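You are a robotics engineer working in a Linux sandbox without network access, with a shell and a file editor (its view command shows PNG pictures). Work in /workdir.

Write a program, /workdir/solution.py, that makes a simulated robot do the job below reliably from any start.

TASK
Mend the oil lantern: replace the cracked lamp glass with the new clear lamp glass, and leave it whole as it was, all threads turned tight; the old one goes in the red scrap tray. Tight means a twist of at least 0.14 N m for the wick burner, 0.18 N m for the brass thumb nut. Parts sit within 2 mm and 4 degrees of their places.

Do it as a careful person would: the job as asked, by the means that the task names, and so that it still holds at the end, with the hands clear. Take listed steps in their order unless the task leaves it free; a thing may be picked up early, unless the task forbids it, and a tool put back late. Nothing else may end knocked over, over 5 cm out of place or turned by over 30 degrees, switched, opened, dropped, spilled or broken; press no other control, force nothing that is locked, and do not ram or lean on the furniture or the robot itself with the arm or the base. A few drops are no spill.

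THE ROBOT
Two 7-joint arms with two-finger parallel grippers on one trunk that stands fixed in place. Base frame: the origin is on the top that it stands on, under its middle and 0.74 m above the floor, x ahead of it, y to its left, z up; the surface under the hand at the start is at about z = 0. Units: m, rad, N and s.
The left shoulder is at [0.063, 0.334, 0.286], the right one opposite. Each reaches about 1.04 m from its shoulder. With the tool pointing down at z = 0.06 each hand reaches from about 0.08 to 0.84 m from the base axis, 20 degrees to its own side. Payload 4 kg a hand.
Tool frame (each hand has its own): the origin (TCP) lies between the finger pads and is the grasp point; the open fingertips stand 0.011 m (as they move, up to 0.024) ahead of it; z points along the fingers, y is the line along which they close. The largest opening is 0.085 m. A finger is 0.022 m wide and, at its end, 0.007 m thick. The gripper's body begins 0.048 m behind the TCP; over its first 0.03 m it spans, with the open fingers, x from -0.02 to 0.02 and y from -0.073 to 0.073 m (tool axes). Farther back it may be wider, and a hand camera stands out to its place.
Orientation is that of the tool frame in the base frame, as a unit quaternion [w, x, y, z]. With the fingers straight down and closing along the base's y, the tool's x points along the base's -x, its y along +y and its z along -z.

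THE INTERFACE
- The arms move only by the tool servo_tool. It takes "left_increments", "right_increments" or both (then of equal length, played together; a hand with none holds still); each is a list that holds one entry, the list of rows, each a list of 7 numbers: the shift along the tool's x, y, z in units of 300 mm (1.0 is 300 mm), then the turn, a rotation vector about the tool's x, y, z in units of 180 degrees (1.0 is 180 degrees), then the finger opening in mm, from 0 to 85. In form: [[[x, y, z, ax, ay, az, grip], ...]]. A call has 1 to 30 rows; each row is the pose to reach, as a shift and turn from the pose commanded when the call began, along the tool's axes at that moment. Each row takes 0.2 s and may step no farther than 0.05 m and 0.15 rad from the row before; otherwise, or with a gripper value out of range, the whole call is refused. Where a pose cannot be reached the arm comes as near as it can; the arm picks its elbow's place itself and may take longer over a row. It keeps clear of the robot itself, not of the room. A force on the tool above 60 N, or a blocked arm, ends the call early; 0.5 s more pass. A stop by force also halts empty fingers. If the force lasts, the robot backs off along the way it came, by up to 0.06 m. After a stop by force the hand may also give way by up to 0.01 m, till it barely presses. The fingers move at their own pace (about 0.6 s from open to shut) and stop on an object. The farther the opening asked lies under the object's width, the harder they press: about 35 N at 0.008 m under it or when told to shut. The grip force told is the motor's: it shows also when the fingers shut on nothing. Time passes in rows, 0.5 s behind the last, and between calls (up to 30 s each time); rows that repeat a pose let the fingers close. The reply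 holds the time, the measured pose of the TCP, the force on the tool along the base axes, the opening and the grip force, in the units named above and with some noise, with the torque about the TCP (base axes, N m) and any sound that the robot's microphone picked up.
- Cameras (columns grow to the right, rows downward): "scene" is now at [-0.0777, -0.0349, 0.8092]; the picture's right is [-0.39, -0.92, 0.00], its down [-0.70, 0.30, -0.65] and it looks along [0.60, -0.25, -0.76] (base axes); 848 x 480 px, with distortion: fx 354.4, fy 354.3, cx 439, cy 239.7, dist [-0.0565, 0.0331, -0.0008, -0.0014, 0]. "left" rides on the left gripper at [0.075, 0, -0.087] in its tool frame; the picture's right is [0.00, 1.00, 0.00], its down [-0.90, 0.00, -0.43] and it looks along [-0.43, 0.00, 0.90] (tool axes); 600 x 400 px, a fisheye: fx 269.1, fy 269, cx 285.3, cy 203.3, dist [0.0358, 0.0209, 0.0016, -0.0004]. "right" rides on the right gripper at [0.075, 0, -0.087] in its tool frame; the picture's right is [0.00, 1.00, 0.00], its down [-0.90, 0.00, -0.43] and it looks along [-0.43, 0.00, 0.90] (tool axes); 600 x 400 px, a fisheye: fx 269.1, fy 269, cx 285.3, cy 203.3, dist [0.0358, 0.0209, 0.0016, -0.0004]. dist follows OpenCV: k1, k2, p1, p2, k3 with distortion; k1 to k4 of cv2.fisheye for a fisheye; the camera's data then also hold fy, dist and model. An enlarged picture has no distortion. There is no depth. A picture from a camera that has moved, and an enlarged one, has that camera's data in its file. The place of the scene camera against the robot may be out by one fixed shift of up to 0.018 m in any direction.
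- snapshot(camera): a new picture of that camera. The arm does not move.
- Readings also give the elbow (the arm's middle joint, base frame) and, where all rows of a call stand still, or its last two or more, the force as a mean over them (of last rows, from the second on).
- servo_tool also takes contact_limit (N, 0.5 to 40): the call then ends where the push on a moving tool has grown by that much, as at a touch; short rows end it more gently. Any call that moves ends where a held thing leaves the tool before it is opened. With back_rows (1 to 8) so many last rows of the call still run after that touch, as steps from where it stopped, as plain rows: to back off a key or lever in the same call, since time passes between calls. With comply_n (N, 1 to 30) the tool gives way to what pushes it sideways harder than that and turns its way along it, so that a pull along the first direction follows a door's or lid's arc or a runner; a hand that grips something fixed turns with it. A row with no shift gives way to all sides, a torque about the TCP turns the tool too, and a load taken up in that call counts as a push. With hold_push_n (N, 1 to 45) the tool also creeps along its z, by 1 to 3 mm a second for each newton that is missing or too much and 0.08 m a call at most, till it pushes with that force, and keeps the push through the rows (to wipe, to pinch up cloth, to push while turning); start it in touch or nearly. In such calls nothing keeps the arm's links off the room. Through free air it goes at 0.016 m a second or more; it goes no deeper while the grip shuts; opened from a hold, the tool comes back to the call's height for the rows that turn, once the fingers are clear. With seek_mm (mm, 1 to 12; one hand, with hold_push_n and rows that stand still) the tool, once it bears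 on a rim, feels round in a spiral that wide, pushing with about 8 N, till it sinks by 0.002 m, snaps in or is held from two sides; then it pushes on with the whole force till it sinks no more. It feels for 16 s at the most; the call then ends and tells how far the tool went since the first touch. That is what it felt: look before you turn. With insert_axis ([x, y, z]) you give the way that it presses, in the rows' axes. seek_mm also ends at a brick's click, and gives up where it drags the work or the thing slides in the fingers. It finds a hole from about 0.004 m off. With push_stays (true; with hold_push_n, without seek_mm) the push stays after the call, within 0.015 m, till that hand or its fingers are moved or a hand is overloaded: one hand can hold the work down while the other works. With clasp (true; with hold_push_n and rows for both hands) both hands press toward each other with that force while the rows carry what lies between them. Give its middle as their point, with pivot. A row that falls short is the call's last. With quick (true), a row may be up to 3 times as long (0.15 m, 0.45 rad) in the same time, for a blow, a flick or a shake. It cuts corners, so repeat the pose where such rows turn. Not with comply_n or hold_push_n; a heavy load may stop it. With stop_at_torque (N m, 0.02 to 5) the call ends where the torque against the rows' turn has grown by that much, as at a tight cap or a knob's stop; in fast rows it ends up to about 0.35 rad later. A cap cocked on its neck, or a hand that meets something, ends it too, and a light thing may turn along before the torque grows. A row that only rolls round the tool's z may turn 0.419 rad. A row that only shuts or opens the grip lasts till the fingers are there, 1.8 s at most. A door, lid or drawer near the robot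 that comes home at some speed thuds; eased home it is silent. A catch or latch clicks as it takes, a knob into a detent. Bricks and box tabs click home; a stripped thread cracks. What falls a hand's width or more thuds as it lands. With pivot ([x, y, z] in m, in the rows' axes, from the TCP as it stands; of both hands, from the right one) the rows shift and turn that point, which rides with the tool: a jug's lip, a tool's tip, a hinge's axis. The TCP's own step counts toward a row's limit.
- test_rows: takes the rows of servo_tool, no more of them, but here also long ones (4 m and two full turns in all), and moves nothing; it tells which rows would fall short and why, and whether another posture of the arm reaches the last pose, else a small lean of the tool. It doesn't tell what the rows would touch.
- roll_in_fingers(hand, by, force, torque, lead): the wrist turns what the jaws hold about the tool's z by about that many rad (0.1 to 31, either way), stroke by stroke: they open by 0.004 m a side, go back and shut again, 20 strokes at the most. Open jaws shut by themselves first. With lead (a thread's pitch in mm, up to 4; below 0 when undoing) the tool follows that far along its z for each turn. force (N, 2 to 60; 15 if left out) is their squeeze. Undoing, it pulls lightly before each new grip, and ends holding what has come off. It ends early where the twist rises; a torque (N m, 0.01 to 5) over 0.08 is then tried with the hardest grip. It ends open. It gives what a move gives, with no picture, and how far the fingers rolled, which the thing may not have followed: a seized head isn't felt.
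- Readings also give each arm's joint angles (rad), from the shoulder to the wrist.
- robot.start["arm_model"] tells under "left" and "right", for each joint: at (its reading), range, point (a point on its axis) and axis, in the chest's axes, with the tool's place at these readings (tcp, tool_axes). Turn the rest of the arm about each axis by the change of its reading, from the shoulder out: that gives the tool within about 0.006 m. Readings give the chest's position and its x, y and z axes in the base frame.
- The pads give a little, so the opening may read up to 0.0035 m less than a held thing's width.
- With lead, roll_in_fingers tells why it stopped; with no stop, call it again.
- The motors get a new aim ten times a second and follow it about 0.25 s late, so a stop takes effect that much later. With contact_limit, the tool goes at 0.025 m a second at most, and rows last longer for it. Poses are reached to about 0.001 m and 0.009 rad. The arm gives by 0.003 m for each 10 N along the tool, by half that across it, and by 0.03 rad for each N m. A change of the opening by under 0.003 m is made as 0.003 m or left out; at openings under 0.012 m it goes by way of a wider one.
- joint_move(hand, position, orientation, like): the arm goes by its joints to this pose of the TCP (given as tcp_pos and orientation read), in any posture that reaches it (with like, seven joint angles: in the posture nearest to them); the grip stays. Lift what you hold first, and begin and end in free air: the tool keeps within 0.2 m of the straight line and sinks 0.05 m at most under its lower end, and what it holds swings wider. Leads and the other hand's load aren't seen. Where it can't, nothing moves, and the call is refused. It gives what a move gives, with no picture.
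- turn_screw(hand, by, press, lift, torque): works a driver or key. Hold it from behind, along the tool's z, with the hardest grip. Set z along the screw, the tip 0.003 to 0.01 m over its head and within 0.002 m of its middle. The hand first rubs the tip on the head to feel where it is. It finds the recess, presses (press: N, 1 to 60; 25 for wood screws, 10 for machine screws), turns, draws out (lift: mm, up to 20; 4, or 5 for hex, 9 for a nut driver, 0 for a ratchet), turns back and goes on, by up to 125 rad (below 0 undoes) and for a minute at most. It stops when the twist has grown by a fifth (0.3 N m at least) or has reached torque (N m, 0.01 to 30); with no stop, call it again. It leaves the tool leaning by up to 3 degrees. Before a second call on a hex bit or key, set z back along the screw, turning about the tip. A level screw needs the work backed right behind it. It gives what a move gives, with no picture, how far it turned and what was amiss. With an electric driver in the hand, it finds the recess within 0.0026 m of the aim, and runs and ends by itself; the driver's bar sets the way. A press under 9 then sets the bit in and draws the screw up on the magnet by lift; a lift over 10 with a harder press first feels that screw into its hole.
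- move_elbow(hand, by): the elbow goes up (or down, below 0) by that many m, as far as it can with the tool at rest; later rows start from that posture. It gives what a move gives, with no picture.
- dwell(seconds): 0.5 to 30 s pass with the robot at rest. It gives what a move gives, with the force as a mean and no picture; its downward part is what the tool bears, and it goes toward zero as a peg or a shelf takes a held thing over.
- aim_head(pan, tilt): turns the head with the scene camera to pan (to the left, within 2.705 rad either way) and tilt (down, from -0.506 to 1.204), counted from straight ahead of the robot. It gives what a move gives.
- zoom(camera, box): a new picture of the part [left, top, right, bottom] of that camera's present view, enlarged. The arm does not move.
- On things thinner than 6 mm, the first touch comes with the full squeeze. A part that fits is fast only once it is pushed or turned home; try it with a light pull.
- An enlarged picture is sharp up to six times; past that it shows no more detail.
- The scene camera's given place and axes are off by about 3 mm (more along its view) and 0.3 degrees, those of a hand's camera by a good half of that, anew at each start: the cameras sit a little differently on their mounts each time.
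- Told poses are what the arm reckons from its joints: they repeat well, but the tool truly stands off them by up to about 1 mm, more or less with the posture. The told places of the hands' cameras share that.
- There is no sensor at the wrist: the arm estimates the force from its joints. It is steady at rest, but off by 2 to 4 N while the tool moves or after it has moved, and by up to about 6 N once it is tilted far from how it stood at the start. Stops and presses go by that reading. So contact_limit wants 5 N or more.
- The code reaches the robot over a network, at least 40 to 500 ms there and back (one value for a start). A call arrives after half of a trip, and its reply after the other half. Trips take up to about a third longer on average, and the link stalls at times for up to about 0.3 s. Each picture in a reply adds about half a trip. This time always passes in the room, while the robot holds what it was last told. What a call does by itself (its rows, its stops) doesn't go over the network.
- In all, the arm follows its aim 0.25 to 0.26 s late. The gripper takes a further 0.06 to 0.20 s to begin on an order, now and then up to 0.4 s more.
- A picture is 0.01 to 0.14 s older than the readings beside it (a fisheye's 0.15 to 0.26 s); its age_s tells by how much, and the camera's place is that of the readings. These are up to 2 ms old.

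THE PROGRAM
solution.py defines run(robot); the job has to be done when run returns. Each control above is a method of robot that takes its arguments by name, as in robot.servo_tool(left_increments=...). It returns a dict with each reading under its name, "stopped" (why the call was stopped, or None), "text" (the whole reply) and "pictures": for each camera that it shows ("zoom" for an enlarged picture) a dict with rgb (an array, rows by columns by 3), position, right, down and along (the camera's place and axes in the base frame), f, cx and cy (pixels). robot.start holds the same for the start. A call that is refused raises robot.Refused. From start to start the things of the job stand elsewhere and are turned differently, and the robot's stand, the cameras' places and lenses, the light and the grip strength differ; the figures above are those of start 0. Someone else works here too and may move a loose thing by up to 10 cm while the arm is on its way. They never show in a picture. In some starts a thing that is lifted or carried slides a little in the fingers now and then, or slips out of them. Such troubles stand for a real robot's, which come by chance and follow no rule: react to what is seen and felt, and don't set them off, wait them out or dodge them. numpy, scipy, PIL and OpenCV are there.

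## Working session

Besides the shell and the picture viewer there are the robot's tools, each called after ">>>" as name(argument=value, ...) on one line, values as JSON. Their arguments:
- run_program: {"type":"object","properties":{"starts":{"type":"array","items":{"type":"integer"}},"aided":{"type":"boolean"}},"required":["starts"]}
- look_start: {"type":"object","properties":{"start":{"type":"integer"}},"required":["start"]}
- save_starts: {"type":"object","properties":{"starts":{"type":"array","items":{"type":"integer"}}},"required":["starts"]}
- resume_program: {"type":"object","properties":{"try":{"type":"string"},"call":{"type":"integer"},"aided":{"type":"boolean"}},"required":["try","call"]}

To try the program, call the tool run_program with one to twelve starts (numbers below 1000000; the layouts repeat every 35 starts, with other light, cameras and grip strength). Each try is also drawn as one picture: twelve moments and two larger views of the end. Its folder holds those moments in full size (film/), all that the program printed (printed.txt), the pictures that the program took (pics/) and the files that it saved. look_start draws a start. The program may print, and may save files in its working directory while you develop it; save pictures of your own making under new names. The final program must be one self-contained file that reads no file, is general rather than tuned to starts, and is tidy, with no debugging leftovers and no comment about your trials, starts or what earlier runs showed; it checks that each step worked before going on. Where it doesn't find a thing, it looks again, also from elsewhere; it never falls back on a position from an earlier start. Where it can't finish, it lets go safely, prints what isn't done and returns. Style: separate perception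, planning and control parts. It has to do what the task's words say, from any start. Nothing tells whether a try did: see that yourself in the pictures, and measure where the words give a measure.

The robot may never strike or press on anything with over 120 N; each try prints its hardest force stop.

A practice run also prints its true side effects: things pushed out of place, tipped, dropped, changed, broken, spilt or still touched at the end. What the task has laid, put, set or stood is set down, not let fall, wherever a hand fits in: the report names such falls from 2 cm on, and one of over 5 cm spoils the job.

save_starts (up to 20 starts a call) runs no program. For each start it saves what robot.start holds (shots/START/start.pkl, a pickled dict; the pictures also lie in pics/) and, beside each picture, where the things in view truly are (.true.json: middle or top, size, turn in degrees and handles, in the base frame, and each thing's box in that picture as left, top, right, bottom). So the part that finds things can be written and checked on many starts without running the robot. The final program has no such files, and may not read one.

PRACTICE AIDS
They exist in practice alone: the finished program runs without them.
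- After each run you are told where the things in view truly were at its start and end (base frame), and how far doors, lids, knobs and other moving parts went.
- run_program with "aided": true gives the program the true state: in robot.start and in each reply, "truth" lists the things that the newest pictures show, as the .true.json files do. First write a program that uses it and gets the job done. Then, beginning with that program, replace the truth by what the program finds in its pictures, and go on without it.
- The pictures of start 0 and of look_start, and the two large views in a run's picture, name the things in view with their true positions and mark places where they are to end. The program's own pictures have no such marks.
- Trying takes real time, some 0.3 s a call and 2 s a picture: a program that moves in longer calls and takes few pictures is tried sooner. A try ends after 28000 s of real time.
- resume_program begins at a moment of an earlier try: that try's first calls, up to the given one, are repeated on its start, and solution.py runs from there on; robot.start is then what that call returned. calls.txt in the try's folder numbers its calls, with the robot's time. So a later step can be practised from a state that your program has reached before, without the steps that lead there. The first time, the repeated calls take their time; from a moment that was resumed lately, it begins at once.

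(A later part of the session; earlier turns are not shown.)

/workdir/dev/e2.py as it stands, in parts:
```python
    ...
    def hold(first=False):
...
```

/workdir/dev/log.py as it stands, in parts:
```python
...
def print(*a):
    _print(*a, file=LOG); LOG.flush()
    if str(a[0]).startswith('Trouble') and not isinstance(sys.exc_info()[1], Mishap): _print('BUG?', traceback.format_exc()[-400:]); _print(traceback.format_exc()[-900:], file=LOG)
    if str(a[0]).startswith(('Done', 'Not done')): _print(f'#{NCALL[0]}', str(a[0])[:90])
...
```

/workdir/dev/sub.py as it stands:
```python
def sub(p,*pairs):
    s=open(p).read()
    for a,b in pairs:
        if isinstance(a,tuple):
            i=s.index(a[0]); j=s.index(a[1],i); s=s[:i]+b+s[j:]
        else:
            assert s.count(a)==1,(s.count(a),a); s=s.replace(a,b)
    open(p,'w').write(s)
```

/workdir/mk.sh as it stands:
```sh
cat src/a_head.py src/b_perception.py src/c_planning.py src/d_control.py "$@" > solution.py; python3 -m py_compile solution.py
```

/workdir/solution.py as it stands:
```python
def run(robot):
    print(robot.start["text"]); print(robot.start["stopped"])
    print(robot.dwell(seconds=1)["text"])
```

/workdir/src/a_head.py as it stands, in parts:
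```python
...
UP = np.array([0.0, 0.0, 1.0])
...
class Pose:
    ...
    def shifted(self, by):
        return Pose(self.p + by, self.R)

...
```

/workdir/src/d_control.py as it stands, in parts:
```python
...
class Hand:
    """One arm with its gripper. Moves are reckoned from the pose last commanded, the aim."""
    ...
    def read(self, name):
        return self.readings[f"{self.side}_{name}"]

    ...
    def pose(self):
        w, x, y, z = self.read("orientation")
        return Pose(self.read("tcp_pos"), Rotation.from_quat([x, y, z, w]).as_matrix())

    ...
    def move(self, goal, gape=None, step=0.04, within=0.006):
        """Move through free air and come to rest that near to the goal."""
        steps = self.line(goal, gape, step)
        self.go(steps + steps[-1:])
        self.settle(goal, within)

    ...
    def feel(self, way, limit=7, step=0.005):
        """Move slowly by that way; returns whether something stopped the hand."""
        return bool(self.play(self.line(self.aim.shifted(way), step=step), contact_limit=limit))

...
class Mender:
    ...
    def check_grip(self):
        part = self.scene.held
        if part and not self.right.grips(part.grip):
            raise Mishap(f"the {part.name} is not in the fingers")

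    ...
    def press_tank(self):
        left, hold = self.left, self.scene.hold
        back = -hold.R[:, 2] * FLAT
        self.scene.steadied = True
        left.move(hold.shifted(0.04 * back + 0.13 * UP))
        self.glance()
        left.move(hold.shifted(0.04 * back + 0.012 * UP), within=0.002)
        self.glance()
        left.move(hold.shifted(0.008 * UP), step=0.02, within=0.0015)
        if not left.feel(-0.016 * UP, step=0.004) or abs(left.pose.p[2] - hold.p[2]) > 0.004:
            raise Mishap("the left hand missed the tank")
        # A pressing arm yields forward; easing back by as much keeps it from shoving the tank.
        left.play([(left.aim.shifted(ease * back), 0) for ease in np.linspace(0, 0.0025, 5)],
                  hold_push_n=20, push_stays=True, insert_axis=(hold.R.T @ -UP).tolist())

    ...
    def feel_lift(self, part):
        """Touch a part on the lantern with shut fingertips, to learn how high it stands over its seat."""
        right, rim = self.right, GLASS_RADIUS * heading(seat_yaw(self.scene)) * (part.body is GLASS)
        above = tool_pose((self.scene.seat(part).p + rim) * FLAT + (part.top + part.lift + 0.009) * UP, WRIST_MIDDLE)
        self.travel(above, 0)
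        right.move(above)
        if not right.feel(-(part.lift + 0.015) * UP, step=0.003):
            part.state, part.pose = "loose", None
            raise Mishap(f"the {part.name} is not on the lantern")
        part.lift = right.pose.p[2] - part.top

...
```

```bash
cd /workdir && python3 - <<'EOF'
exec(open('dev/sub.py').read())
sub('src/d_control.py',
('''        if not right.feel(-(part.lift + 0.015) * UP, step=0.003):
            part.state, part.pose = "loose", None
''','''        right.feel(-(part.lift + 0.022) * UP, step=0.003)
        if right.pose.p[2] < part.top - 0.007:
            part.state, part.pose = "loose", None
'''),
('''        if not left.feel(-0.016 * UP, step=0.004) or abs(left.pose.p[2] - hold.p[2]) > 0.004:
''','''        left.feel(-0.022 * UP, step=0.0035)
        if abs(left.pose.p[2] - hold.p[2]) > 0.004:
'''))
EOF
sh mk.sh; grep -n "\.feel(" solution.py; ls runs/020_start7*/log.txt runs/019*/log.txt 2>/dev/null | head -30; grep -A14 "== put on" runs/020_start72/log.txt | cut -c1-170 | head -90
```

```text
1335:        left.feel(-0.022 * UP, step=0.0035)
1356:        if self.right.feel(goal.p - above.p, 8) and self.right.pose.p[2] > goal.p[2] + 0.004:
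1392:        touched = right.feel(-(LONGEST_SLIDE + 0.022) * UP)
1405:        right.feel(-(part.lift + 0.022) * UP, step=0.003)
1463:            caught = right.feel(0.013 * UP, 8)
1482:        if self.right.feel(0.02 * UP, 10):
1581:        right.feel(seat - entry - 0.006 * UP)
1646:            right.feel((0.22 - right.aim.p[2]) * UP, 15)
1670:                self.right.feel(-self.right.aim.p[2] * UP)
runs/019_start51/log.txt
runs/019_start52/log.txt
runs/019_start53/log.txt
runs/019_start54/log.txt
runs/019_start55/log.txt
runs/019_start56/log.txt
runs/019_start57/log.txt
runs/019_start58/log.txt
runs/019_start59/log.txt
runs/019_start60/log.txt
runs/019_start61/log.txt
runs/019_start62/log.txt
runs/020_start70/log.txt
runs/020_start71/log.txt
runs/020_start72/log.txt
runs/020_start73/log.txt
runs/020_start74/log.txt
#223 t470 == put on clear glass
  #230 t482 lantern [ 556.  -267.4] 135.4 true [0.558, -0.265] 136.0 0
  #234 t485 examine scrap tray [ 708. -384.] t0 m0.60 s0.71 true t0 err 2.0
  #235 t485 examine scrap tray [ 708. -384.] t0 m0.58 s0.71 true t0 err 2.0
  #237 t489 examine clear glass [ 492. -101.] t0 m1.00 s1.00 true t0 err 2.6
  #244 t499 DROP clear glass 13 [ 492.2 -101.3  112.2]
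Trouble: test drop
  #250 t508 examine clear glass [ 490. -102.] t0 m0.95 s1.00 true t0 err 3.6
  #250 t508 survey scrap tray [ 703. -383.] t0/0 err 4.1; thumb nut [ 419. -175.] t0/0 err 3.6; thumb nut [ 354. -190.] t0/0 err 3.2; hood [377. -74.] t0/0 err 2.3; clear
  #250 t508 truth clear lamp gla [492. -99.  45.] t0 y-177.0; lantern hood [378. -72.  29.] t0 y114.0; brass thumb nu [ 423. -174.   18.] t0 y-102.0; brass thumb nu [ 357
#250 t508 == put on clear glass
  #252 t513 lantern [ 556.1 -267.4] 135.4 true [0.558, -0.265] 136.0 0
  #256 t516 examine scrap tray [ 707. -384.] t0 m0.61 s0.75 true t0 err 1.6
  #257 t516 examine scrap tray [ 708. -383.] t0 m0.60 s0.75 true t0 err 1.6
  #259 t520 examine clear glass [ 491. -101.] t0 m1.00 s1.00 true t0 err 2.5
  #266 t528 inhand clear glass [-0.3  0.2 37.5] sw 0.2 y179 F 21.4 true [ 1.2 -1.3 38. ] 0 3.0
  #271 t537 examine scrap tray [ 704. -382.] t0 m0.90 s0.39 true t0 err 3.4
  #272 t537 examine scrap tray [ 704. -382.] t0 m0.89 s0.36 true t0 err 3.4
  #273 t537 inhand clear glass [-0.3  0.2 37.5] sw 0.2 y112 F 21.6 true [-0.3 -2.  37.3] 1 116.0
  #276 t545 right z118.5 contact | []
#278 t548 == put on hood
  #281 t553 lantern [ 555.7 -267. ] 136.1 true [0.558, -0.265] 136.0 0
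  #286 t558 examine hood [377. -75.] t0 m0.98 s1.00 true t0 err 3.0
  #292 t566 inhand hood [ 0.3 -0.1 14.1] sw 0.3 y113 F 44.1 true [ 2.2 -1.5 14.1] 0 114.0
  #294 t570 right z228.5  | ['heard: thud']
  #295 t571 DROP hood 199 [ 408.9 -110.   228.4]
Trouble: test drop
  #300 t575 examine hood [ 518. -521.] t120 m0.32 s0.66 true t121 err 452.4
  #301 t575 examine hood [421. -81.] t120 m0.52 s1.00 true t121 err 3.3
  #305 t581 examine hood [421. -81.] t120 m0.73 s1.00 true t121 err 3.0
  #305 t581 survey scrap tray [ 703. -383.] t0; thumb nut [ 419. -174.] t0/0 err 3.6; thumb nut [ 354. -190.] t0/0 err 3.3; hood [421. -81.] t120/121 err 3.0
  #305 t581 truth clear lamp gla [ 558. -266.   81.] t0 y115.0; lantern hood [423. -79.  19.] t121 y90.0; brass thumb nu [ 423. -174.   18.] t0 y-102.0; brass thumb nu [ 
#305 t581 == pick up hood
  #310 t588 examine hood [422. -81.] t120 m0.62 s0.90 true t121 err 2.1
  #311 t591 right z109.3  | ['right hand out of reach, approached as far as the arm can: row 1']
--
#334 t623 == put on hood
  #337 t628 lantern [ 555.8 -267. ] 136.1 true [0.558, -0.265] 136.0 0
  #341 t631 examine scrap tray [ 707. -382.] t0 m0.53 s0.60 true t0 err 0.2
  #342 t631 examine hood [ 494. -133.] t0 m0.96 s1.00 true t0 err 2.5
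Trouble: the hood has been moved
  #347 t640 survey scrap tray [ 703. -383.] t0/0 err 4.5; thumb nut [ 420. -175.] t0/0 err 3.6; thumb nut [ 354. -190.] t0/0 err 3.4; hood [ 493. -133.] t0/0 err 3.4
  #347 t640 truth clear lamp gla [ 558. -266.   81.] t0 y115.0; lantern hood [ 496. -131.   29.] t0 y98.0; brass thumb nu [ 423. -174.   18.] t0 y-102.0; brass thumb nu [
#347 t640 == put on hood
  #349 t643 lantern [ 555.8 -267.1] 136.1 true [0.558, -0.265] 136.0 0
  #354 t648 examine hood [ 495. -133.] t0 m0.99 s1.00 true t0 err 2.4
  #361 t656 inhand hood [-0.9  0.1 13.9] sw -0.1 y98 F 43.8 true [ 0.2 -1.  14.6] 0 98.0
  #362 t659 right z229.1 stopped in row 5 (right hand): the held thing left the tool; the commanded pose is now the measured one | ['heard: thud']
Trouble: the right arm was stopped: stopped in row 5 (right hand): the held thing left the tool; the commanded pose is now the measured one
  #367 t662 examine hood [ 490. -156.] t0 m0.97 s1.00 true t0 err 3.2
  #367 t662 survey scrap tray [ 703. -383.] t0/0 err 4.1; thumb nut [ 420. -175.] t0/0 err 3.3; thumb nut [ 354. -190.] t0/0 err 2.9; hood [ 490. -156.] t0/0 err 3.2
  #367 t662 truth clear lamp gla [ 558. -266.   81.] t0 y115.0; lantern hood [ 492. -153.   29.] t0 y39.0; brass thumb nu [ 423. -174.   18.] t0 y-102.0; brass thumb nu [
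#367 t662 == put on hood
  #369 t666 lantern [ 555.7 -267. ] 136.0 true [0.558, -0.265] 136.0 0
  #374 t672 examine hood [ 491. -155.] t0 m0.99 s1.00 true t0 err 2.2
  #382 t688 inhand hood [ 0.2  0.1 13.8] sw -0.0 y38 F 44.3 true [-0.4 -1.6 13.9] 0 39.0
  #386 t694 inhand hood [ 0.2  0.1 13.8] sw -0.0 y136 F 43.9 true [ 1.   0.2 14. ] 0 136.0
  #389 t700 right z162.4 contact | []
#391 t704 == put on thumb nut
Done: up to the nuts
```

```bash
cd /workdir && python3 - <<'EOF'
exec(open('dev/sub.py').read())
sub('src/d_control.py',
('''            caught = right.feel(0.013 * UP, 8)
            self.check_grip()
            if not caught:
                return
''','''            right.feel(0.015 * UP, 8)
            self.check_grip()
            if right.pose.p[2] > before.p[2] + 0.011:
                return
'''))
EOF
cat > dev/probe.py <<'EOF'


def run(robot):
    r = dict(robot.start); h = Hand(robot, "right", r); h.gape = 0
    top = h.aim
    for depth, step in ((0.013, .003), (0.015, .003), (0.015, .003), (0.017, .003), (0.022, .003), (0.022, .003), (0.015, .005), (0.022, .005)):
        f0 = h.read("ft_force")[2]; t = r["time_s"]; z0 = h.pose.p[2]
        s = h.feel(-depth * UP, step=step)
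        print(depth, step, s, z0, h.pose.p[2], f0, h.read("ft_force")[2], round(r["time_s"] - t, 1))
        h.move(top.shifted(0.01 * UP)); a = h.pose.p[2] - h.aim.p[2]; h.move(top, within=0.001); print('   aim error', round(a, 4))
EOF
sh mk.sh dev/probe.py
```

```text
(no output)
```

>>> resume_program(try="026_start130", call=30)

```text
start 130: the program ran to its end; ended at 91 s after 24 calls; force stops 0; side effects: ln tank is still touched; picture: runs/029_start130/film.png
truly, at the start (base frame, m): clear lamp glass middle [0.432, -0.088, 0.045], turned -120.0 degrees; lantern hood middle [0.594, -0.297, 0.149], turned 135.0 degrees; brass thumb nut middle [0.629, -0.332, 0.147], turned 135.0 degrees; brass thumb nut middle [0.559, -0.262, 0.147], turned 135.0 degrees; cracked lamp glass middle [0.594, -0.297, 0.081], turned 135.0 degrees; red scrap tray top [0.743, -0.417, 0.004], turned 135.0 degrees; notched end panel middle [0.293, 0.004, 0.092], turned 135.0 degrees; lantern leaflet middle [0.381, -0.478, 0.133], turned 120.0 degrees; notched end panel middle [0.251, -0.039, 0.092], turned 135.0 degrees; clear wide panel middle [0.209, -0.081, 0.092], turned 135.0 degrees; grooved post middle [0.162, 0.067, 0.104], turned 135.0 degrees
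truly, at the end (base frame, m): clear lamp glass middle [0.432, -0.088, 0.045], turned -120.0 degrees; lantern hood middle [0.594, -0.297, 0.149], turned 135.0 degrees; brass thumb nut middle [0.629, -0.332, 0.147], turned 135.0 degrees; brass thumb nut middle [0.559, -0.262, 0.147], turned 135.0 degrees; cracked lamp glass middle [0.594, -0.297, 0.081], turned 135.0 degrees; red scrap tray top [0.743, -0.417, 0.004], turned 135.0 degrees; lantern tank middle [0.594, -0.297, 0.071], turned 135.0 degrees; red scrap tray middle [0.743, -0.417, 0.015], turned 135.0 degrees; lantern leaflet middle [0.381, -0.478, 0.133], turned 120.0 degrees; notched end panel middle [0.293, 0.004, 0.092], turned 135.0 degrees; notched end panel middle [0.251, -0.039, 0.092], turned 135.0 degrees
0.013 0.003 False 0.1985 0.1889 0.3 2.6 1.6
   aim error 0.0003
0.015 0.003 True 0.1991 0.1888 0.2 0.0 2.1
   aim error 0.0003
0.015 0.003 False 0.1985 0.189 1.2 7.6 1.9
   aim error -0.0
0.017 0.003 True 0.1985 0.189 1.3 0.9 2.0
   aim error -0.0004
0.022 0.003 True 0.1978 0.1892 0.8 0.4 2.0
   aim error -0.001
0.022 0.003 True 0.1985 0.189 0.9 0.9 2.0
   aim error 0.0002
0.015 0.005 True 0.198 0.1892 0.1 -0.5 1.8
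   aim error 0.0002
0.022 0.005 True 0.198 0.1891 0.3 1.8 1.5
   aim error -0.0
```

```bash
cd /workdir && sh mk.sh; awk 'length>120' solution.py; diff old/solution_026.py solution.py; tail -3 solution.py; df -h /workdir | tail -1
```

```text
1335c1335,1336
<         if not left.feel(-0.016 * UP, step=0.004) or abs(left.pose.p[2] - hold.p[2]) > 0.004:
---
>         left.feel(-0.022 * UP, step=0.0035)
>         if abs(left.pose.p[2] - hold.p[2]) > 0.004:
1404c1405,1406
<         if not right.feel(-(part.lift + 0.015) * UP, step=0.003):
---
>         right.feel(-(part.lift + 0.022) * UP, step=0.003)
>         if right.pose.p[2] < part.top - 0.007:
1461c1463
<             caught = right.feel(0.013 * UP, 8)
---
>             right.feel(0.015 * UP, 8)
1463c1465
<             if not caught:
---
>             if right.pose.p[2] > before.p[2] + 0.011:

def run(robot):
    Mender(robot).mend()
/dev/vda        252G  4.9G   77G   6% /
```

>>> run_program(starts=[130,108,109,110,111,112,113,114,115,117,119,120])

```text
start 130: the program ran to its end; ended at 881 s after 476 calls; force stops 0; side effects: none; picture: runs/030_start130/film.png
truly, at the start (base frame, m): clear lamp glass middle [0.432, -0.088, 0.045], turned -120.0 degrees; lantern hood middle [0.594, -0.297, 0.149], turned 135.0 degrees; brass thumb nut middle [0.629, -0.332, 0.147], turned 135.0 degrees; brass thumb nut middle [0.559, -0.262, 0.147], turned 135.0 degrees; cracked lamp glass middle [0.594, -0.297, 0.081], turned 135.0 degrees; red scrap tray top [0.743, -0.417, 0.004], turned 135.0 degrees; notched end panel middle [0.293, 0.004, 0.092], turned 135.0 degrees; lantern leaflet middle [0.381, -0.478, 0.133], turned 120.0 degrees; notched end panel middle [0.251, -0.039, 0.092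], turned 135.0 degrees; clear wide panel middle [0.209, -0.081, 0.092], turned 135.0 degrees; grooved post middle [0.162, 0.067, 0.104], turned 135.0 degrees
truly, at the end (base frame, m): clear lamp glass middle [0.59, -0.294, 0.081], turned 169.0 degrees; lantern hood middle [0.592, -0.294, 0.149], turned 130.0 degrees; wick burner middle [0.591, -0.294, 0.052], turned 131.0 degrees; brass thumb nut middle [0.623, -0.331, 0.147], turned 102.0 degrees; brass thumb nut middle [0.559, -0.257, 0.147], turned 176.0 degrees; cracked lamp glass middle [0.742, -0.417, 0.049], turned -135.0 degrees; red scrap tray top [0.743, -0.417, 0.004], turned 135.0 degrees; lantern tank middle [0.591, -0.294, 0.071], turned 131.0 degrees; lantern leaflet middle [0.381, -0.478, 0.133], turned 120.0 degrees; red scrap tray middle [0.743, -0.417, 0.015], turned 135.0 degrees; notched end panel middle [0.293, 0.004, 0.092], turned 135.0 degrees
Done: the lantern is mended, and the cracked glass is in the scrap tray.

start 108: the program ran to its end; ended at 987 s after 482 calls; force stops 0; side effects: none; picture: runs/030_start108/film.png
truly, at the start (base frame, m): clear lamp glass middle [0.501, -0.084, 0.045], turned -12.0 degrees; lantern hood middle [0.559, -0.262, 0.149], turned 135.0 degrees; brass thumb nut middle [0.593, -0.296, 0.147], turned 135.0 degrees; brass thumb nut middle [0.524, -0.227, 0.147], turned 135.0 degrees; cracked lamp glass middle [0.559, -0.262, 0.081], turned 135.0 degrees; red scrap tray top [0.707, -0.382, 0.004], turned 135.0 degrees; lantern leaflet middle [0.43, -0.524, 0.133], turned 143.0 degrees; notched end panel middle [0.258, 0.039, 0.092], turned 135.0 degrees; notched end panel middle [0.216, -0.003, 0.092], turned 135.0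 degrees; lantern tank middle [0.559, -0.262, 0.071], turned 135.0 degrees; red scrap tray middle [0.707, -0.382, 0.015], turned 135.0 degrees; clear wide panel middle [0.173, -0.046, 0.092], turned 135.0 degrees
truly, at the end (base frame, m): clear lamp glass middle [0.556, -0.262, 0.081], turned -82.0 degrees; lantern hood middle [0.557, -0.263, 0.149], turned 133.0 degrees; wick burner middle [0.556, -0.262, 0.052], turned 133.0 degrees; brass thumb nut middle [0.59, -0.297, 0.147], turned 147.0 degrees; brass thumb nut middle [0.523, -0.226, 0.147], turned 102.0 degrees; cracked lamp glass middle [0.705, -0.382, 0.049], turned -135.0 degrees; red scrap tray top [0.707, -0.382, 0.004], turned 135.0 degrees; lantern tank middle [0.556, -0.262, 0.071], turned 133.0 degrees; lantern leaflet middle [0.43, -0.524, 0.133], turned 143.0 degrees; red scrap tray middle [0.707, -0.382, 0.015], turned 135.0 degrees; notched end panel middle [0.258, 0.039, 0.092], turned 135.0 degrees
Done: the lantern is mended, and the cracked glass is in the scrap tray.

start 109: the program ran to its end; ended at 932 s after 503 calls; force stops 0; side effects: none; picture: runs/030_start109/film.png
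truly, at the start (base frame, m): clear lamp glass middle [0.505, -0.131, 0.045], turned 158.0 degrees; lantern hood middle [0.559, -0.262, 0.149], turned 135.0 degrees; brass thumb nut middle [0.593, -0.296, 0.147], turned 135.0 degrees; brass thumb nut middle [0.524, -0.227, 0.147], turned 135.0 degrees; cracked lamp glass middle [0.559, -0.262, 0.081], turned 135.0 degrees; red scrap tray top [0.707, -0.382, 0.004], turned 135.0 degrees; lantern leaflet middle [0.448, -0.511, 0.133], turned 152.0 degrees; notched end panel middle [0.258, 0.039, 0.092], turned 135.0 degrees; notched end panel middle [0.216, -0.004, 0.092], turned 135.0 degrees; clear wide panel middle [0.173, -0.046, 0.092], turned 135.0 degrees; grooved post middle [0.127, 0.103, 0.104], turned 135.0 degrees; clear wide panel middle [0.131, -0.088, 0.092], turned 135.0 degrees; lantern tank middle [0.559, -0.262, 0.071], turned 135.0 degrees
truly, at the end (base frame, m): clear lamp glass middle [0.556, -0.261, 0.081], turned 62.0 degrees; lantern hood middle [0.557, -0.261, 0.149], turned 132.0 degrees; wick burner middle [0.556, -0.26, 0.052], turned 132.0 degrees; brass thumb nut middle [0.589, -0.297, 0.147], turned 61.0 degrees; brass thumb nut middle [0.523, -0.224, 0.147], turned 168.0 degrees; cracked lamp glass middle [0.705, -0.383, 0.049], turned -136.0 degrees; red scrap tray top [0.707, -0.382, 0.004], turned 135.0 degrees; lantern tank middle [0.556, -0.26, 0.071], turned 132.0 degrees; lantern leaflet middle [0.448, -0.511, 0.133], turned 152.0 degrees; red scrap tray middle [0.707, -0.382, 0.015], turned 135.0 degrees; notched end panel middle [0.258, 0.039, 0.092], turned 135.0 degrees
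Done: the lantern is mended, and the cracked glass is in the scrap tray.

start 110: the program ran to its end; ended at 864 s after 482 calls; force stops 0; side effects: none; picture: runs/030_start110/film.png
truly, at the start (base frame, m): clear lamp glass middle [0.341, -0.047, 0.045], turned -131.0 degrees; lantern hood middle [0.559, -0.262, 0.149], turned 135.0 degrees; brass thumb nut middle [0.593, -0.296, 0.147], turned 135.0 degrees; brass thumb nut middle [0.524, -0.227, 0.147], turned 135.0 degrees; cracked lamp glass middle [0.559, -0.262, 0.081], turned 135.0 degrees; red scrap tray top [0.707, -0.382, 0.004], turned 135.0 degrees; lantern leaflet middle [0.465, -0.458, 0.133], turned 136.0 degrees; notched end panel middle [0.258, 0.039, 0.092], turned 135.0 degrees; notched end panel middle [0.216, -0.004, 0.092], turned 135.0 degrees; lantern tank middle [0.559, -0.262, 0.071], turned 135.0 degrees; clear wide panel middle [0.173, -0.046, 0.092], turned 135.0 degrees; grooved post middle [0.127, 0.103, 0.104], turned 135.0 degrees
truly, at the end (base frame, m): clear lamp glass middle [0.556, -0.261, 0.081], turned 158.0 degrees; lantern hood middle [0.557, -0.261, 0.149], turned 132.0 degrees; wick burner middle [0.556, -0.261, 0.052], turned 132.0 degrees; brass thumb nut middle [0.589, -0.297, 0.147], turned 57.0 degrees; brass thumb nut middle [0.523, -0.225, 0.147], turned 164.0 degrees; cracked lamp glass middle [0.707, -0.381, 0.049], turned -135.0 degrees; red scrap tray top [0.707, -0.382, 0.004], turned 135.0 degrees; lantern leaflet middle [0.465, -0.458, 0.133], turned 136.0 degrees; lantern tank middle [0.556, -0.261, 0.071], turned 132.0 degrees; red scrap tray middle [0.707, -0.382, 0.015], turned 135.0 degrees; notched end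 panel middle [0.258, 0.039, 0.092], turned 135.0 degrees
Done: the lantern is mended, and the cracked glass is in the scrap tray.

start 111: the program ran to its end; ended at 944 s after 527 calls; force stops 0; side effects: none; picture: runs/030_start111/film.png
truly, at the start (base frame, m): clear lamp glass middle [0.477, -0.174, 0.045], turned -89.0 degrees; lantern hood middle [0.559, -0.262, 0.149], turned 135.0 degrees; brass thumb nut middle [0.593, -0.296, 0.147], turned 135.0 degrees; brass thumb nut middle [0.524, -0.227, 0.147], turned 135.0 degrees; cracked lamp glass middle [0.559, -0.262, 0.081], turned 135.0 degrees; red scrap tray top [0.707, -0.382, 0.004], turned 135.0 degrees; lantern leaflet middle [0.435, -0.441, 0.133], turned 127.0 degrees; notched end panel middle [0.258, 0.039, 0.092], turned 135.0 degrees; lantern tank middle [0.559, -0.262, 0.071], turned 135.0 degrees; notched end panel middle [0.216, -0.003, 0.092], turned 135.0 degrees; clear wide panel middle [0.173, -0.046, 0.092], turned 135.0 degrees
truly, at the end (base frame, m): clear lamp glass middle [0.556, -0.261, 0.081], turned -115.0 degrees; lantern hood middle [0.557, -0.261, 0.149], turned 132.0 degrees; wick burner middle [0.556, -0.262, 0.052], turned 132.0 degrees; brass thumb nut middle [0.589, -0.298, 0.147], turned 115.0 degrees; brass thumb nut middle [0.523, -0.225, 0.147], turned 61.0 degrees; cracked lamp glass middle [0.707, -0.382, 0.049], turned -135.0 degrees; red scrap tray top [0.707, -0.382, 0.004], turned 135.0 degrees; lantern leaflet middle [0.435, -0.441, 0.133], turned 127.0 degrees; lantern tank middle [0.556, -0.262, 0.071], turned 132.0 degrees; red scrap tray middle [0.707, -0.382, 0.015], turned 135.0 degrees; notched end panel middle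 [0.258, 0.039, 0.092], turned 135.0 degrees
Done: the lantern is mended, and the cracked glass is in the scrap tray.

start 112: the program ran to its end; ended at 904 s after 515 calls; force stops 0; side effects: none; picture: runs/030_start112/film.png
truly, at the start (base frame, m): clear lamp glass middle [0.466, -0.165, 0.045], turned 121.0 degrees; lantern hood middle [0.559, -0.262, 0.149], turned 135.0 degrees; brass thumb nut middle [0.593, -0.296, 0.147], turned 135.0 degrees; brass thumb nut middle [0.524, -0.227, 0.147], turned 135.0 degrees; cracked lamp glass middle [0.559, -0.262, 0.081], turned 135.0 degrees; red scrap tray top [0.707, -0.382, 0.004], turned 135.0 degrees; lantern leaflet middle [0.394, -0.515, 0.133], turned 126.0 degrees; notched end panel middle [0.258, 0.039, 0.092], turned 135.0 degrees; notched end panel middle [0.216, -0.004, 0.092], turned 135.0 degrees; clear wide panel middle [0.173, -0.046, 0.092], turned 135.0 degrees; grooved post middle [0.127, 0.103, 0.104], turned 135.0 degrees; clear wide panel middle [0.131, -0.088, 0.092], turned 135.0 degrees; lantern tank middle [0.559, -0.262, 0.071], turned 135.0 degrees
truly, at the end (base frame, m): clear lamp glass middle [0.555, -0.26, 0.081], turned 77.0 degrees; lantern hood middle [0.556, -0.261, 0.149], turned 132.0 degrees; wick burner middle [0.556, -0.261, 0.052], turned 132.0 degrees; brass thumb nut middle [0.589, -0.297, 0.147], turned 132.0 degrees; brass thumb nut middle [0.523, -0.224, 0.147], turned 118.0 degrees; cracked lamp glass middle [0.706, -0.38, 0.049], turned -136.0 degrees; red scrap tray top [0.707, -0.382, 0.004], turned 135.0 degrees; lantern tank middle [0.556, -0.261, 0.071], turned 132.0 degrees; lantern leaflet middle [0.394, -0.515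, 0.133], turned 126.0 degrees; red scrap tray middle [0.707, -0.382, 0.015], turned 135.0 degrees; notched end panel middle [0.258, 0.039, 0.092], turned 135.0 degrees
Trouble: the right arm was stopped: stopped in row 3 (right hand): the held thing left the tool; the commanded pose is now the measured one
Done: the lantern is mended, and the cracked glass is in the scrap tray.

start 113: the program ran to its end; ended at 893 s after 459 calls; force stops 0; side effects: none; picture: runs/030_start113/film.png
truly, at the start (base frame, m): clear lamp glass middle [0.4, -0.069, 0.045], turned 16.0 degrees; lantern hood middle [0.559, -0.262, 0.149], turned 135.0 degrees; brass thumb nut middle [0.593, -0.296, 0.147], turned 135.0 degrees; brass thumb nut middle [0.524, -0.227, 0.147], turned 135.0 degrees; cracked lamp glass middle [0.559, -0.262, 0.081], turned 135.0 degrees; red scrap tray top [0.707, -0.382, 0.004], turned 135.0 degrees; notched end panel middle [0.258, 0.039, 0.092], turned 135.0 degrees; notched end panel middle [0.216, -0.004, 0.092], turned 135.0 degrees; lantern leaflet middle [0.46, -0.506, 0.133], turned 143.0 degrees; clear wide panel middle [0.173, -0.046, 0.092], turned 135.0 degrees; clear wide panel middle [0.131, -0.088, 0.092], turned 135.0 degrees
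truly, at the end (base frame, m): clear lamp glass middle [0.558, -0.262, 0.081], turned -52.0 degrees; lantern hood middle [0.559, -0.262, 0.149], turned 134.0 degrees; wick burner middle [0.558, -0.262, 0.052], turned 134.0 degrees; brass thumb nut middle [0.592, -0.297, 0.147], turned 92.0 degrees; brass thumb nut middle [0.524, -0.227, 0.147], turned 96.0 degrees; cracked lamp glass middle [0.706, -0.382, 0.049], turned -135.0 degrees; red scrap tray top [0.707, -0.382, 0.004], turned 135.0 degrees; lantern tank middle [0.558, -0.262, 0.071], turned 134.0 degrees; lantern leaflet middle [0.46, -0.506, 0.133], turned 143.0 degrees; red scrap tray middle [0.707, -0.382, 0.015], turned 135.0 degrees; notched end panel middle [0.258, 0.039, 0.092], turned 135.0 degrees
Done: the lantern is mended, and the cracked glass is in the scrap tray.

start 114: the program ran to its end; ended at 1029 s after 492 calls; force stops 0; side effects: none; picture: runs/030_start114/film.png
truly, at the start (base frame, m): clear lamp glass middle [0.506, -0.126, 0.045], turned -166.0 degrees; lantern hood middle [0.559, -0.262, 0.149], turned 135.0 degrees; brass thumb nut middle [0.593, -0.296, 0.147], turned 135.0 degrees; brass thumb nut middle [0.524, -0.227, 0.147], turned 135.0 degrees; cracked lamp glass middle [0.559, -0.262, 0.081], turned 135.0 degrees; red scrap tray top [0.707, -0.382, 0.004], turned 135.0 degrees; lantern leaflet middle [0.443, -0.497, 0.133], turned 133.0 degrees; notched end panel middle [0.258, 0.039, 0.092], turned 135.0 degrees; notched end panel middle [0.216, -0.003, 0.092], turned 135.0 degrees; clear wide panel middle [0.131, -0.088, 0.092], turned 135.0 degrees; clear wide panel middle [0.173, -0.046, 0.092], turned 135.0 degrees; lantern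 tank middle [0.559, -0.262, 0.071], turned 135.0 degrees
truly, at the end (base frame, m): clear lamp glass middle [0.558, -0.262, 0.081], turned 152.0 degrees; lantern hood middle [0.558, -0.263, 0.149], turned 134.0 degrees; wick burner middle [0.558, -0.262, 0.052], turned 134.0 degrees; brass thumb nut middle [0.592, -0.297, 0.147], turned 123.0 degrees; brass thumb nut middle [0.524, -0.227, 0.147], turned 25.0 degrees; cracked lamp glass middle [0.706, -0.386, 0.049], turned -135.0 degrees; red scrap tray top [0.707, -0.382, 0.004], turned 135.0 degrees; lantern tank middle [0.558, -0.262, 0.071], turned 134.0 degrees; lantern leaflet middle [0.443, -0.497, 0.133], turned 133.0 degrees; red scrap tray middle [0.707, -0.382, 0.015], turned 135.0 degrees; notched end panel middle [0.258, 0.039, 0.092], turned 135.0 degrees
Trouble: the clear glass is not where it was
Trouble: the right arm was stopped: stopped in row 4 (right hand): the held thing left the tool; the commanded pose is now the measured one
Done: the lantern is mended, and the cracked glass is in the scrap tray.

start 115: the program ran to its end; ended at 923 s after 463 calls; force stops 0; side effects: none; picture: runs/030_start115/film.png
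truly, at the start (base frame, m): clear lamp glass middle [0.49, -0.121, 0.045], turned 91.0 degrees; lantern hood middle [0.559, -0.262, 0.149], turned 135.0 degrees; brass thumb nut middle [0.593, -0.296, 0.147], turned 135.0 degrees; brass thumb nut middle [0.524, -0.227, 0.147], turned 135.0 degrees; cracked lamp glass middle [0.559, -0.262, 0.081], turned 135.0 degrees; red scrap tray top [0.707, -0.382, 0.004], turned 135.0 degrees; lantern leaflet middle [0.422, -0.46, 0.133], turned 149.0 degrees; notched end panel middle [0.258, 0.039, 0.092], turned 135.0 degrees; notched end panel middle [0.216, -0.004, 0.092], turned 135.0 degrees; clear wide panel middle [0.173, -0.046, 0.092], turned 135.0 degrees; lantern tank middle [0.559, -0.262, 0.071], turned 135.0 degrees
truly, at the end (base frame, m): clear lamp glass middle [0.558, -0.263, 0.081], turned 25.0 degrees; lantern hood middle [0.559, -0.263, 0.149], turned 135.0 degrees; wick burner middle [0.559, -0.263, 0.052], turned 135.0 degrees; brass thumb nut middle [0.593, -0.297, 0.147], turned 77.0 degrees; brass thumb nut middle [0.524, -0.228, 0.147], turned 107.0 degrees; cracked lamp glass middle [0.706, -0.38, 0.049], turned -135.0 degrees; red scrap tray top [0.707, -0.382, 0.004], turned 135.0 degrees; lantern leaflet middle [0.422, -0.46, 0.133], turned 149.0 degrees; lantern tank middle [0.559, -0.263, 0.071], turned 135.0 degrees; red scrap tray middle [0.707, -0.382, 0.015], turned 135.0 degrees; notched end panel middle [0.258, 0.039, 0.092], turned 135.0 degrees
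Done: the lantern is mended, and the cracked glass is in the scrap tray.

start 117: the program ran to its end; ended at 1012 s after 478 calls; force stops 0; side effects: none; picture: runs/030_start117/film.png
truly, at the start (base frame, m): clear lamp glass middle [0.43, -0.112, 0.045], turned -41.0 degrees; lantern hood middle [0.559, -0.262, 0.149], turned 135.0 degrees; brass thumb nut middle [0.593, -0.296, 0.147], turned 135.0 degrees; brass thumb nut middle [0.524, -0.227, 0.147], turned 135.0 degrees; cracked lamp glass middle [0.559, -0.262, 0.081], turned 135.0 degrees; red scrap tray top [0.707, -0.382, 0.004], turned 135.0 degrees; lantern leaflet middle [0.483, -0.477, 0.133], turned 126.0 degrees; notched end panel middle [0.258, 0.039, 0.092], turned 135.0 degrees; notched end panel middle [0.216, -0.003, 0.092], turned 135.0 degrees; lantern tank middle [0.559, -0.262, 0.071], turned 135.0 degrees; clear wide panel middle [0.173, -0.046, 0.092], turned 135.0 degrees
truly, at the end (base frame, m): clear lamp glass middle [0.556, -0.261, 0.081], turned -111.0 degrees; lantern hood middle [0.556, -0.261, 0.149], turned 131.0 degrees; wick burner middle [0.557, -0.26, 0.052], turned 132.0 degrees; brass thumb nut middle [0.59, -0.297, 0.147], turned 157.0 degrees; brass thumb nut middle [0.524, -0.224, 0.147], turned 102.0 degrees; cracked lamp glass middle [0.707, -0.382, 0.049], turned -135.0 degrees; red scrap tray top [0.707, -0.382, 0.004], turned 135.0 degrees; lantern leaflet middle [0.483, -0.477, 0.133], turned 126.0 degrees; lantern tank middle [0.557, -0.26, 0.071], turned 132.0 degrees; red scrap tray middle [0.707, -0.382, 0.015], turned 135.0 degrees; notched end panel middle [0.258, 0.039, 0.092], turned 135.0 degrees
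Done: the lantern is mended, and the cracked glass is in the scrap tray.

start 119: the program ran to its end; ended at 919 s after 487 calls; force stops 0; side effects: none; picture: runs/030_start119/film.png
truly, at the start (base frame, m): clear lamp glass middle [0.464, -0.123, 0.045], turned 84.0 degrees; lantern hood middle [0.559, -0.262, 0.149], turned 135.0 degrees; brass thumb nut middle [0.593, -0.296, 0.147], turned 135.0 degrees; brass thumb nut middle [0.524, -0.227, 0.147], turned 135.0 degrees; cracked lamp glass middle [0.559, -0.262, 0.081], turned 135.0 degrees; red scrap tray top [0.707, -0.382, 0.004], turned 135.0 degrees; lantern leaflet middle [0.375, -0.365, 0.133], turned 129.0 degrees; notched end panel middle [0.258, 0.039, 0.092], turned 135.0 degrees; notched end panel middle [0.216, -0.003, 0.092], turned 135.0 degrees; lantern tank middle [0.559, -0.262, 0.071], turned 135.0 degrees; clear wide panel middle [0.173, -0.046, 0.092], turned 135.0 degrees
truly, at the end (base frame, m): clear lamp glass middle [0.558, -0.263, 0.081], turned 16.0 degrees; lantern hood middle [0.559, -0.263, 0.149], turned 134.0 degrees; wick burner middle [0.559, -0.262, 0.052], turned 135.0 degrees; brass thumb nut middle [0.593, -0.297, 0.147], turned 125.0 degrees; brass thumb nut middle [0.524, -0.228, 0.147], turned 148.0 degrees; cracked lamp glass middle [0.707, -0.381, 0.049], turned -136.0 degrees; red scrap tray top [0.707, -0.382, 0.004], turned 135.0 degrees; lantern leaflet middle [0.375, -0.365, 0.133], turned 129.0 degrees; lantern tank middle [0.559, -0.262, 0.071], turned 135.0 degrees; red scrap tray middle [0.707, -0.382, 0.015], turned 135.0 degrees; notched end panel middle [0.258, 0.039, 0.092], turned 135.0 degrees
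Trouble: the hood is not where it was
Done: the lantern is mended, and the cracked glass is in the scrap tray.

start 120: the program ran to its end; ended at 872 s after 482 calls; force stops 0; side effects: none; picture: runs/030_start120/film.png
truly, at the start (base frame, m): clear lamp glass middle [0.469, -0.154, 0.045], turned -66.0 degrees; lantern hood middle [0.559, -0.262, 0.149], turned 135.0 degrees; brass thumb nut middle [0.593, -0.296, 0.147], turned 135.0 degrees; brass thumb nut middle [0.524, -0.227, 0.147], turned 135.0 degrees; cracked lamp glass middle [0.559, -0.262, 0.081], turned 135.0 degrees; red scrap tray top [0.707, -0.382, 0.004], turned 135.0 degrees; lantern leaflet middle [0.373, -0.364, 0.133], turned 135.0 degrees; notched end panel middle [0.258, 0.039, 0.092], turned 135.0 degrees; notched end panel middle [0.216, -0.004, 0.092], turned 135.0 degrees; clear wide panel middle [0.173, -0.046, 0.092], turned 135.0 degrees; lantern tank middle [0.559, -0.262, 0.071], turned 135.0 degrees; clear wide panel middle [0.131, -0.088, 0.092], turned 135.0 degrees
truly, at the end (base frame, m): clear lamp glass middle [0.557, -0.261, 0.081], turned -134.0 degrees; lantern hood middle [0.557, -0.262, 0.149], turned 133.0 degrees; wick burner middle [0.557, -0.262, 0.052], turned 133.0 degrees; brass thumb nut middle [0.59, -0.298, 0.147], turned 136.0 degrees; brass thumb nut middle [0.523, -0.226, 0.147], turned 98.0 degrees; cracked lamp glass middle [0.707, -0.379, 0.049], turned -135.0 degrees; red scrap tray top [0.707, -0.382, 0.004], turned 135.0 degrees; lantern leaflet middle [0.373, -0.364, 0.133], turned 135.0 degrees; lantern tank middle [0.557, -0.262, 0.071], turned 133.0 degrees; red scrap tray middle [0.707, -0.382,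 0.015], turned 135.0 degrees; notched end panel middle [0.258, 0.039, 0.092], turned 135.0 degrees
Trouble: the clear glass is not where it was
Done: the lantern is mended, and the cracked glass is in the scrap tray.
```

View /workdir/runs/030_start112/film.png

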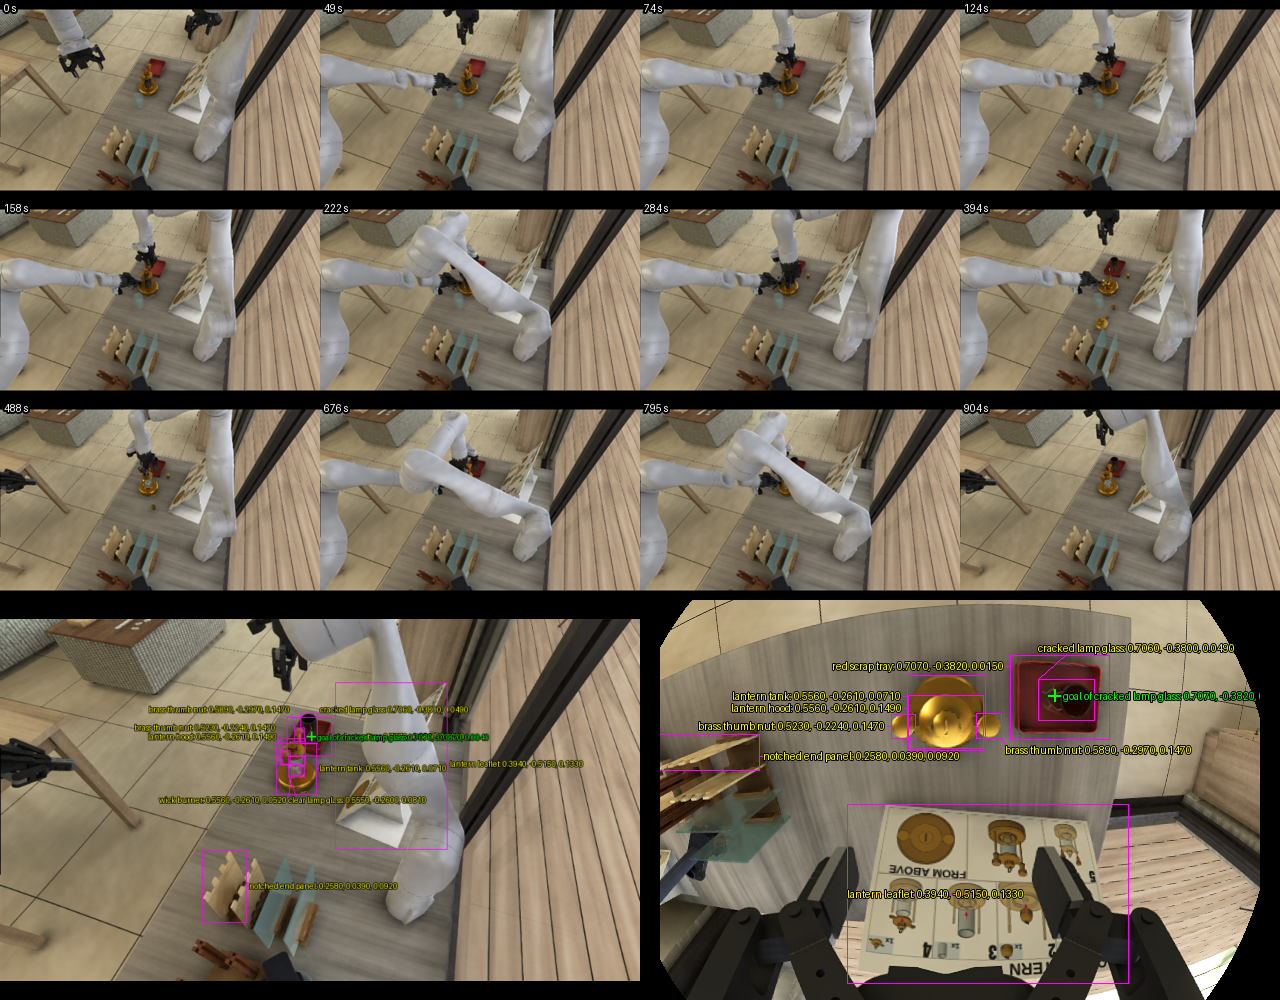

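View /workdir/runs/030_start114/film.png

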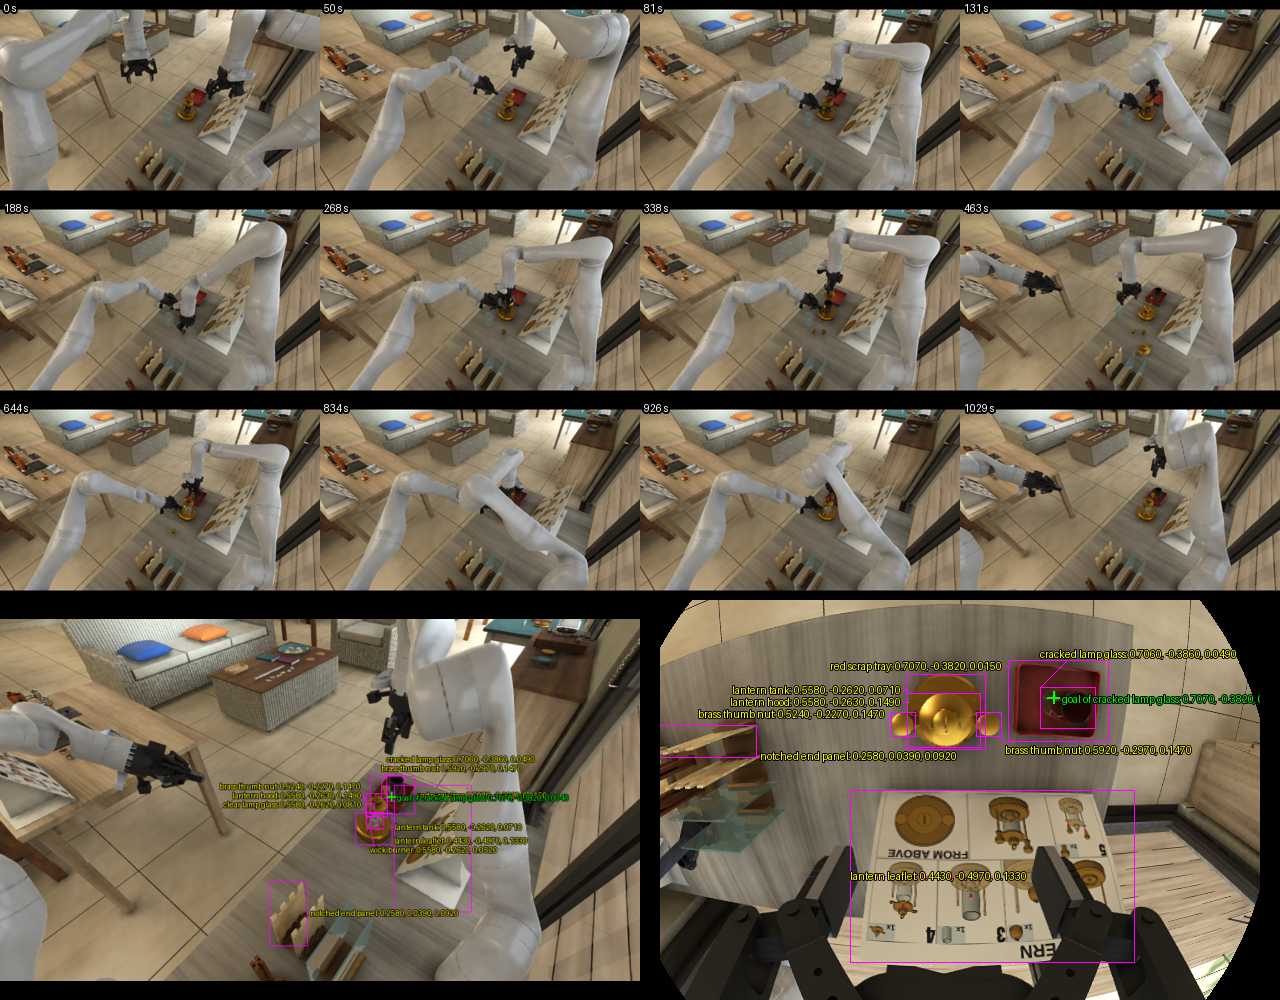

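```bash
cd /workdir && cp solution.py old/solution_030.py; mkdir -p old/v8 && cp src/*.py old/v8/; cmp solution.py runs/030_start120/solution.py && echo same; ls runs/030_start112/pics/*right.png | wc -l; ls runs/030_start114/pics/*right.png | wc -l; cat mont.py
```

```text
same
26
29
import sys,cv2,numpy as np
def mont(files,out,cols=3,scale=1.0,labels=None):
    ims=[cv2.imread(f) if isinstance(f,str) else f for f in files]
    ims=[cv2.resize(i,None,fx=scale,fy=scale,interpolation=cv2.INTER_AREA if scale<1 else cv2.INTER_CUBIC) for i in ims]
    h=max(i.shape[0] for i in ims); w=max(i.shape[1] for i in ims)
    rows=(len(ims)+cols-1)//cols
    M=np.zeros((rows*h,cols*w,3),np.uint8)
    for k,i in enumerate(ims):
        M[k//cols*h:k//cols*h+i.shape[0],k%cols*w:k%cols*w+i.shape[1]]=i
        lab=labels[k] if labels else (files[k][-28:] if isinstance(files[k],str) else str(k))
        cv2.putText(M,lab,(k%cols*w+3,k//cols*h+14),cv2.FONT_HERSHEY_SIMPLEX,0.45,(0,255,0),1)
    cv2.imwrite(out,M)
if __name__=='__main__':
    mont(sys.argv[4:],sys.argv[1],int(sys.argv[2]),float(sys.argv[3]))
```

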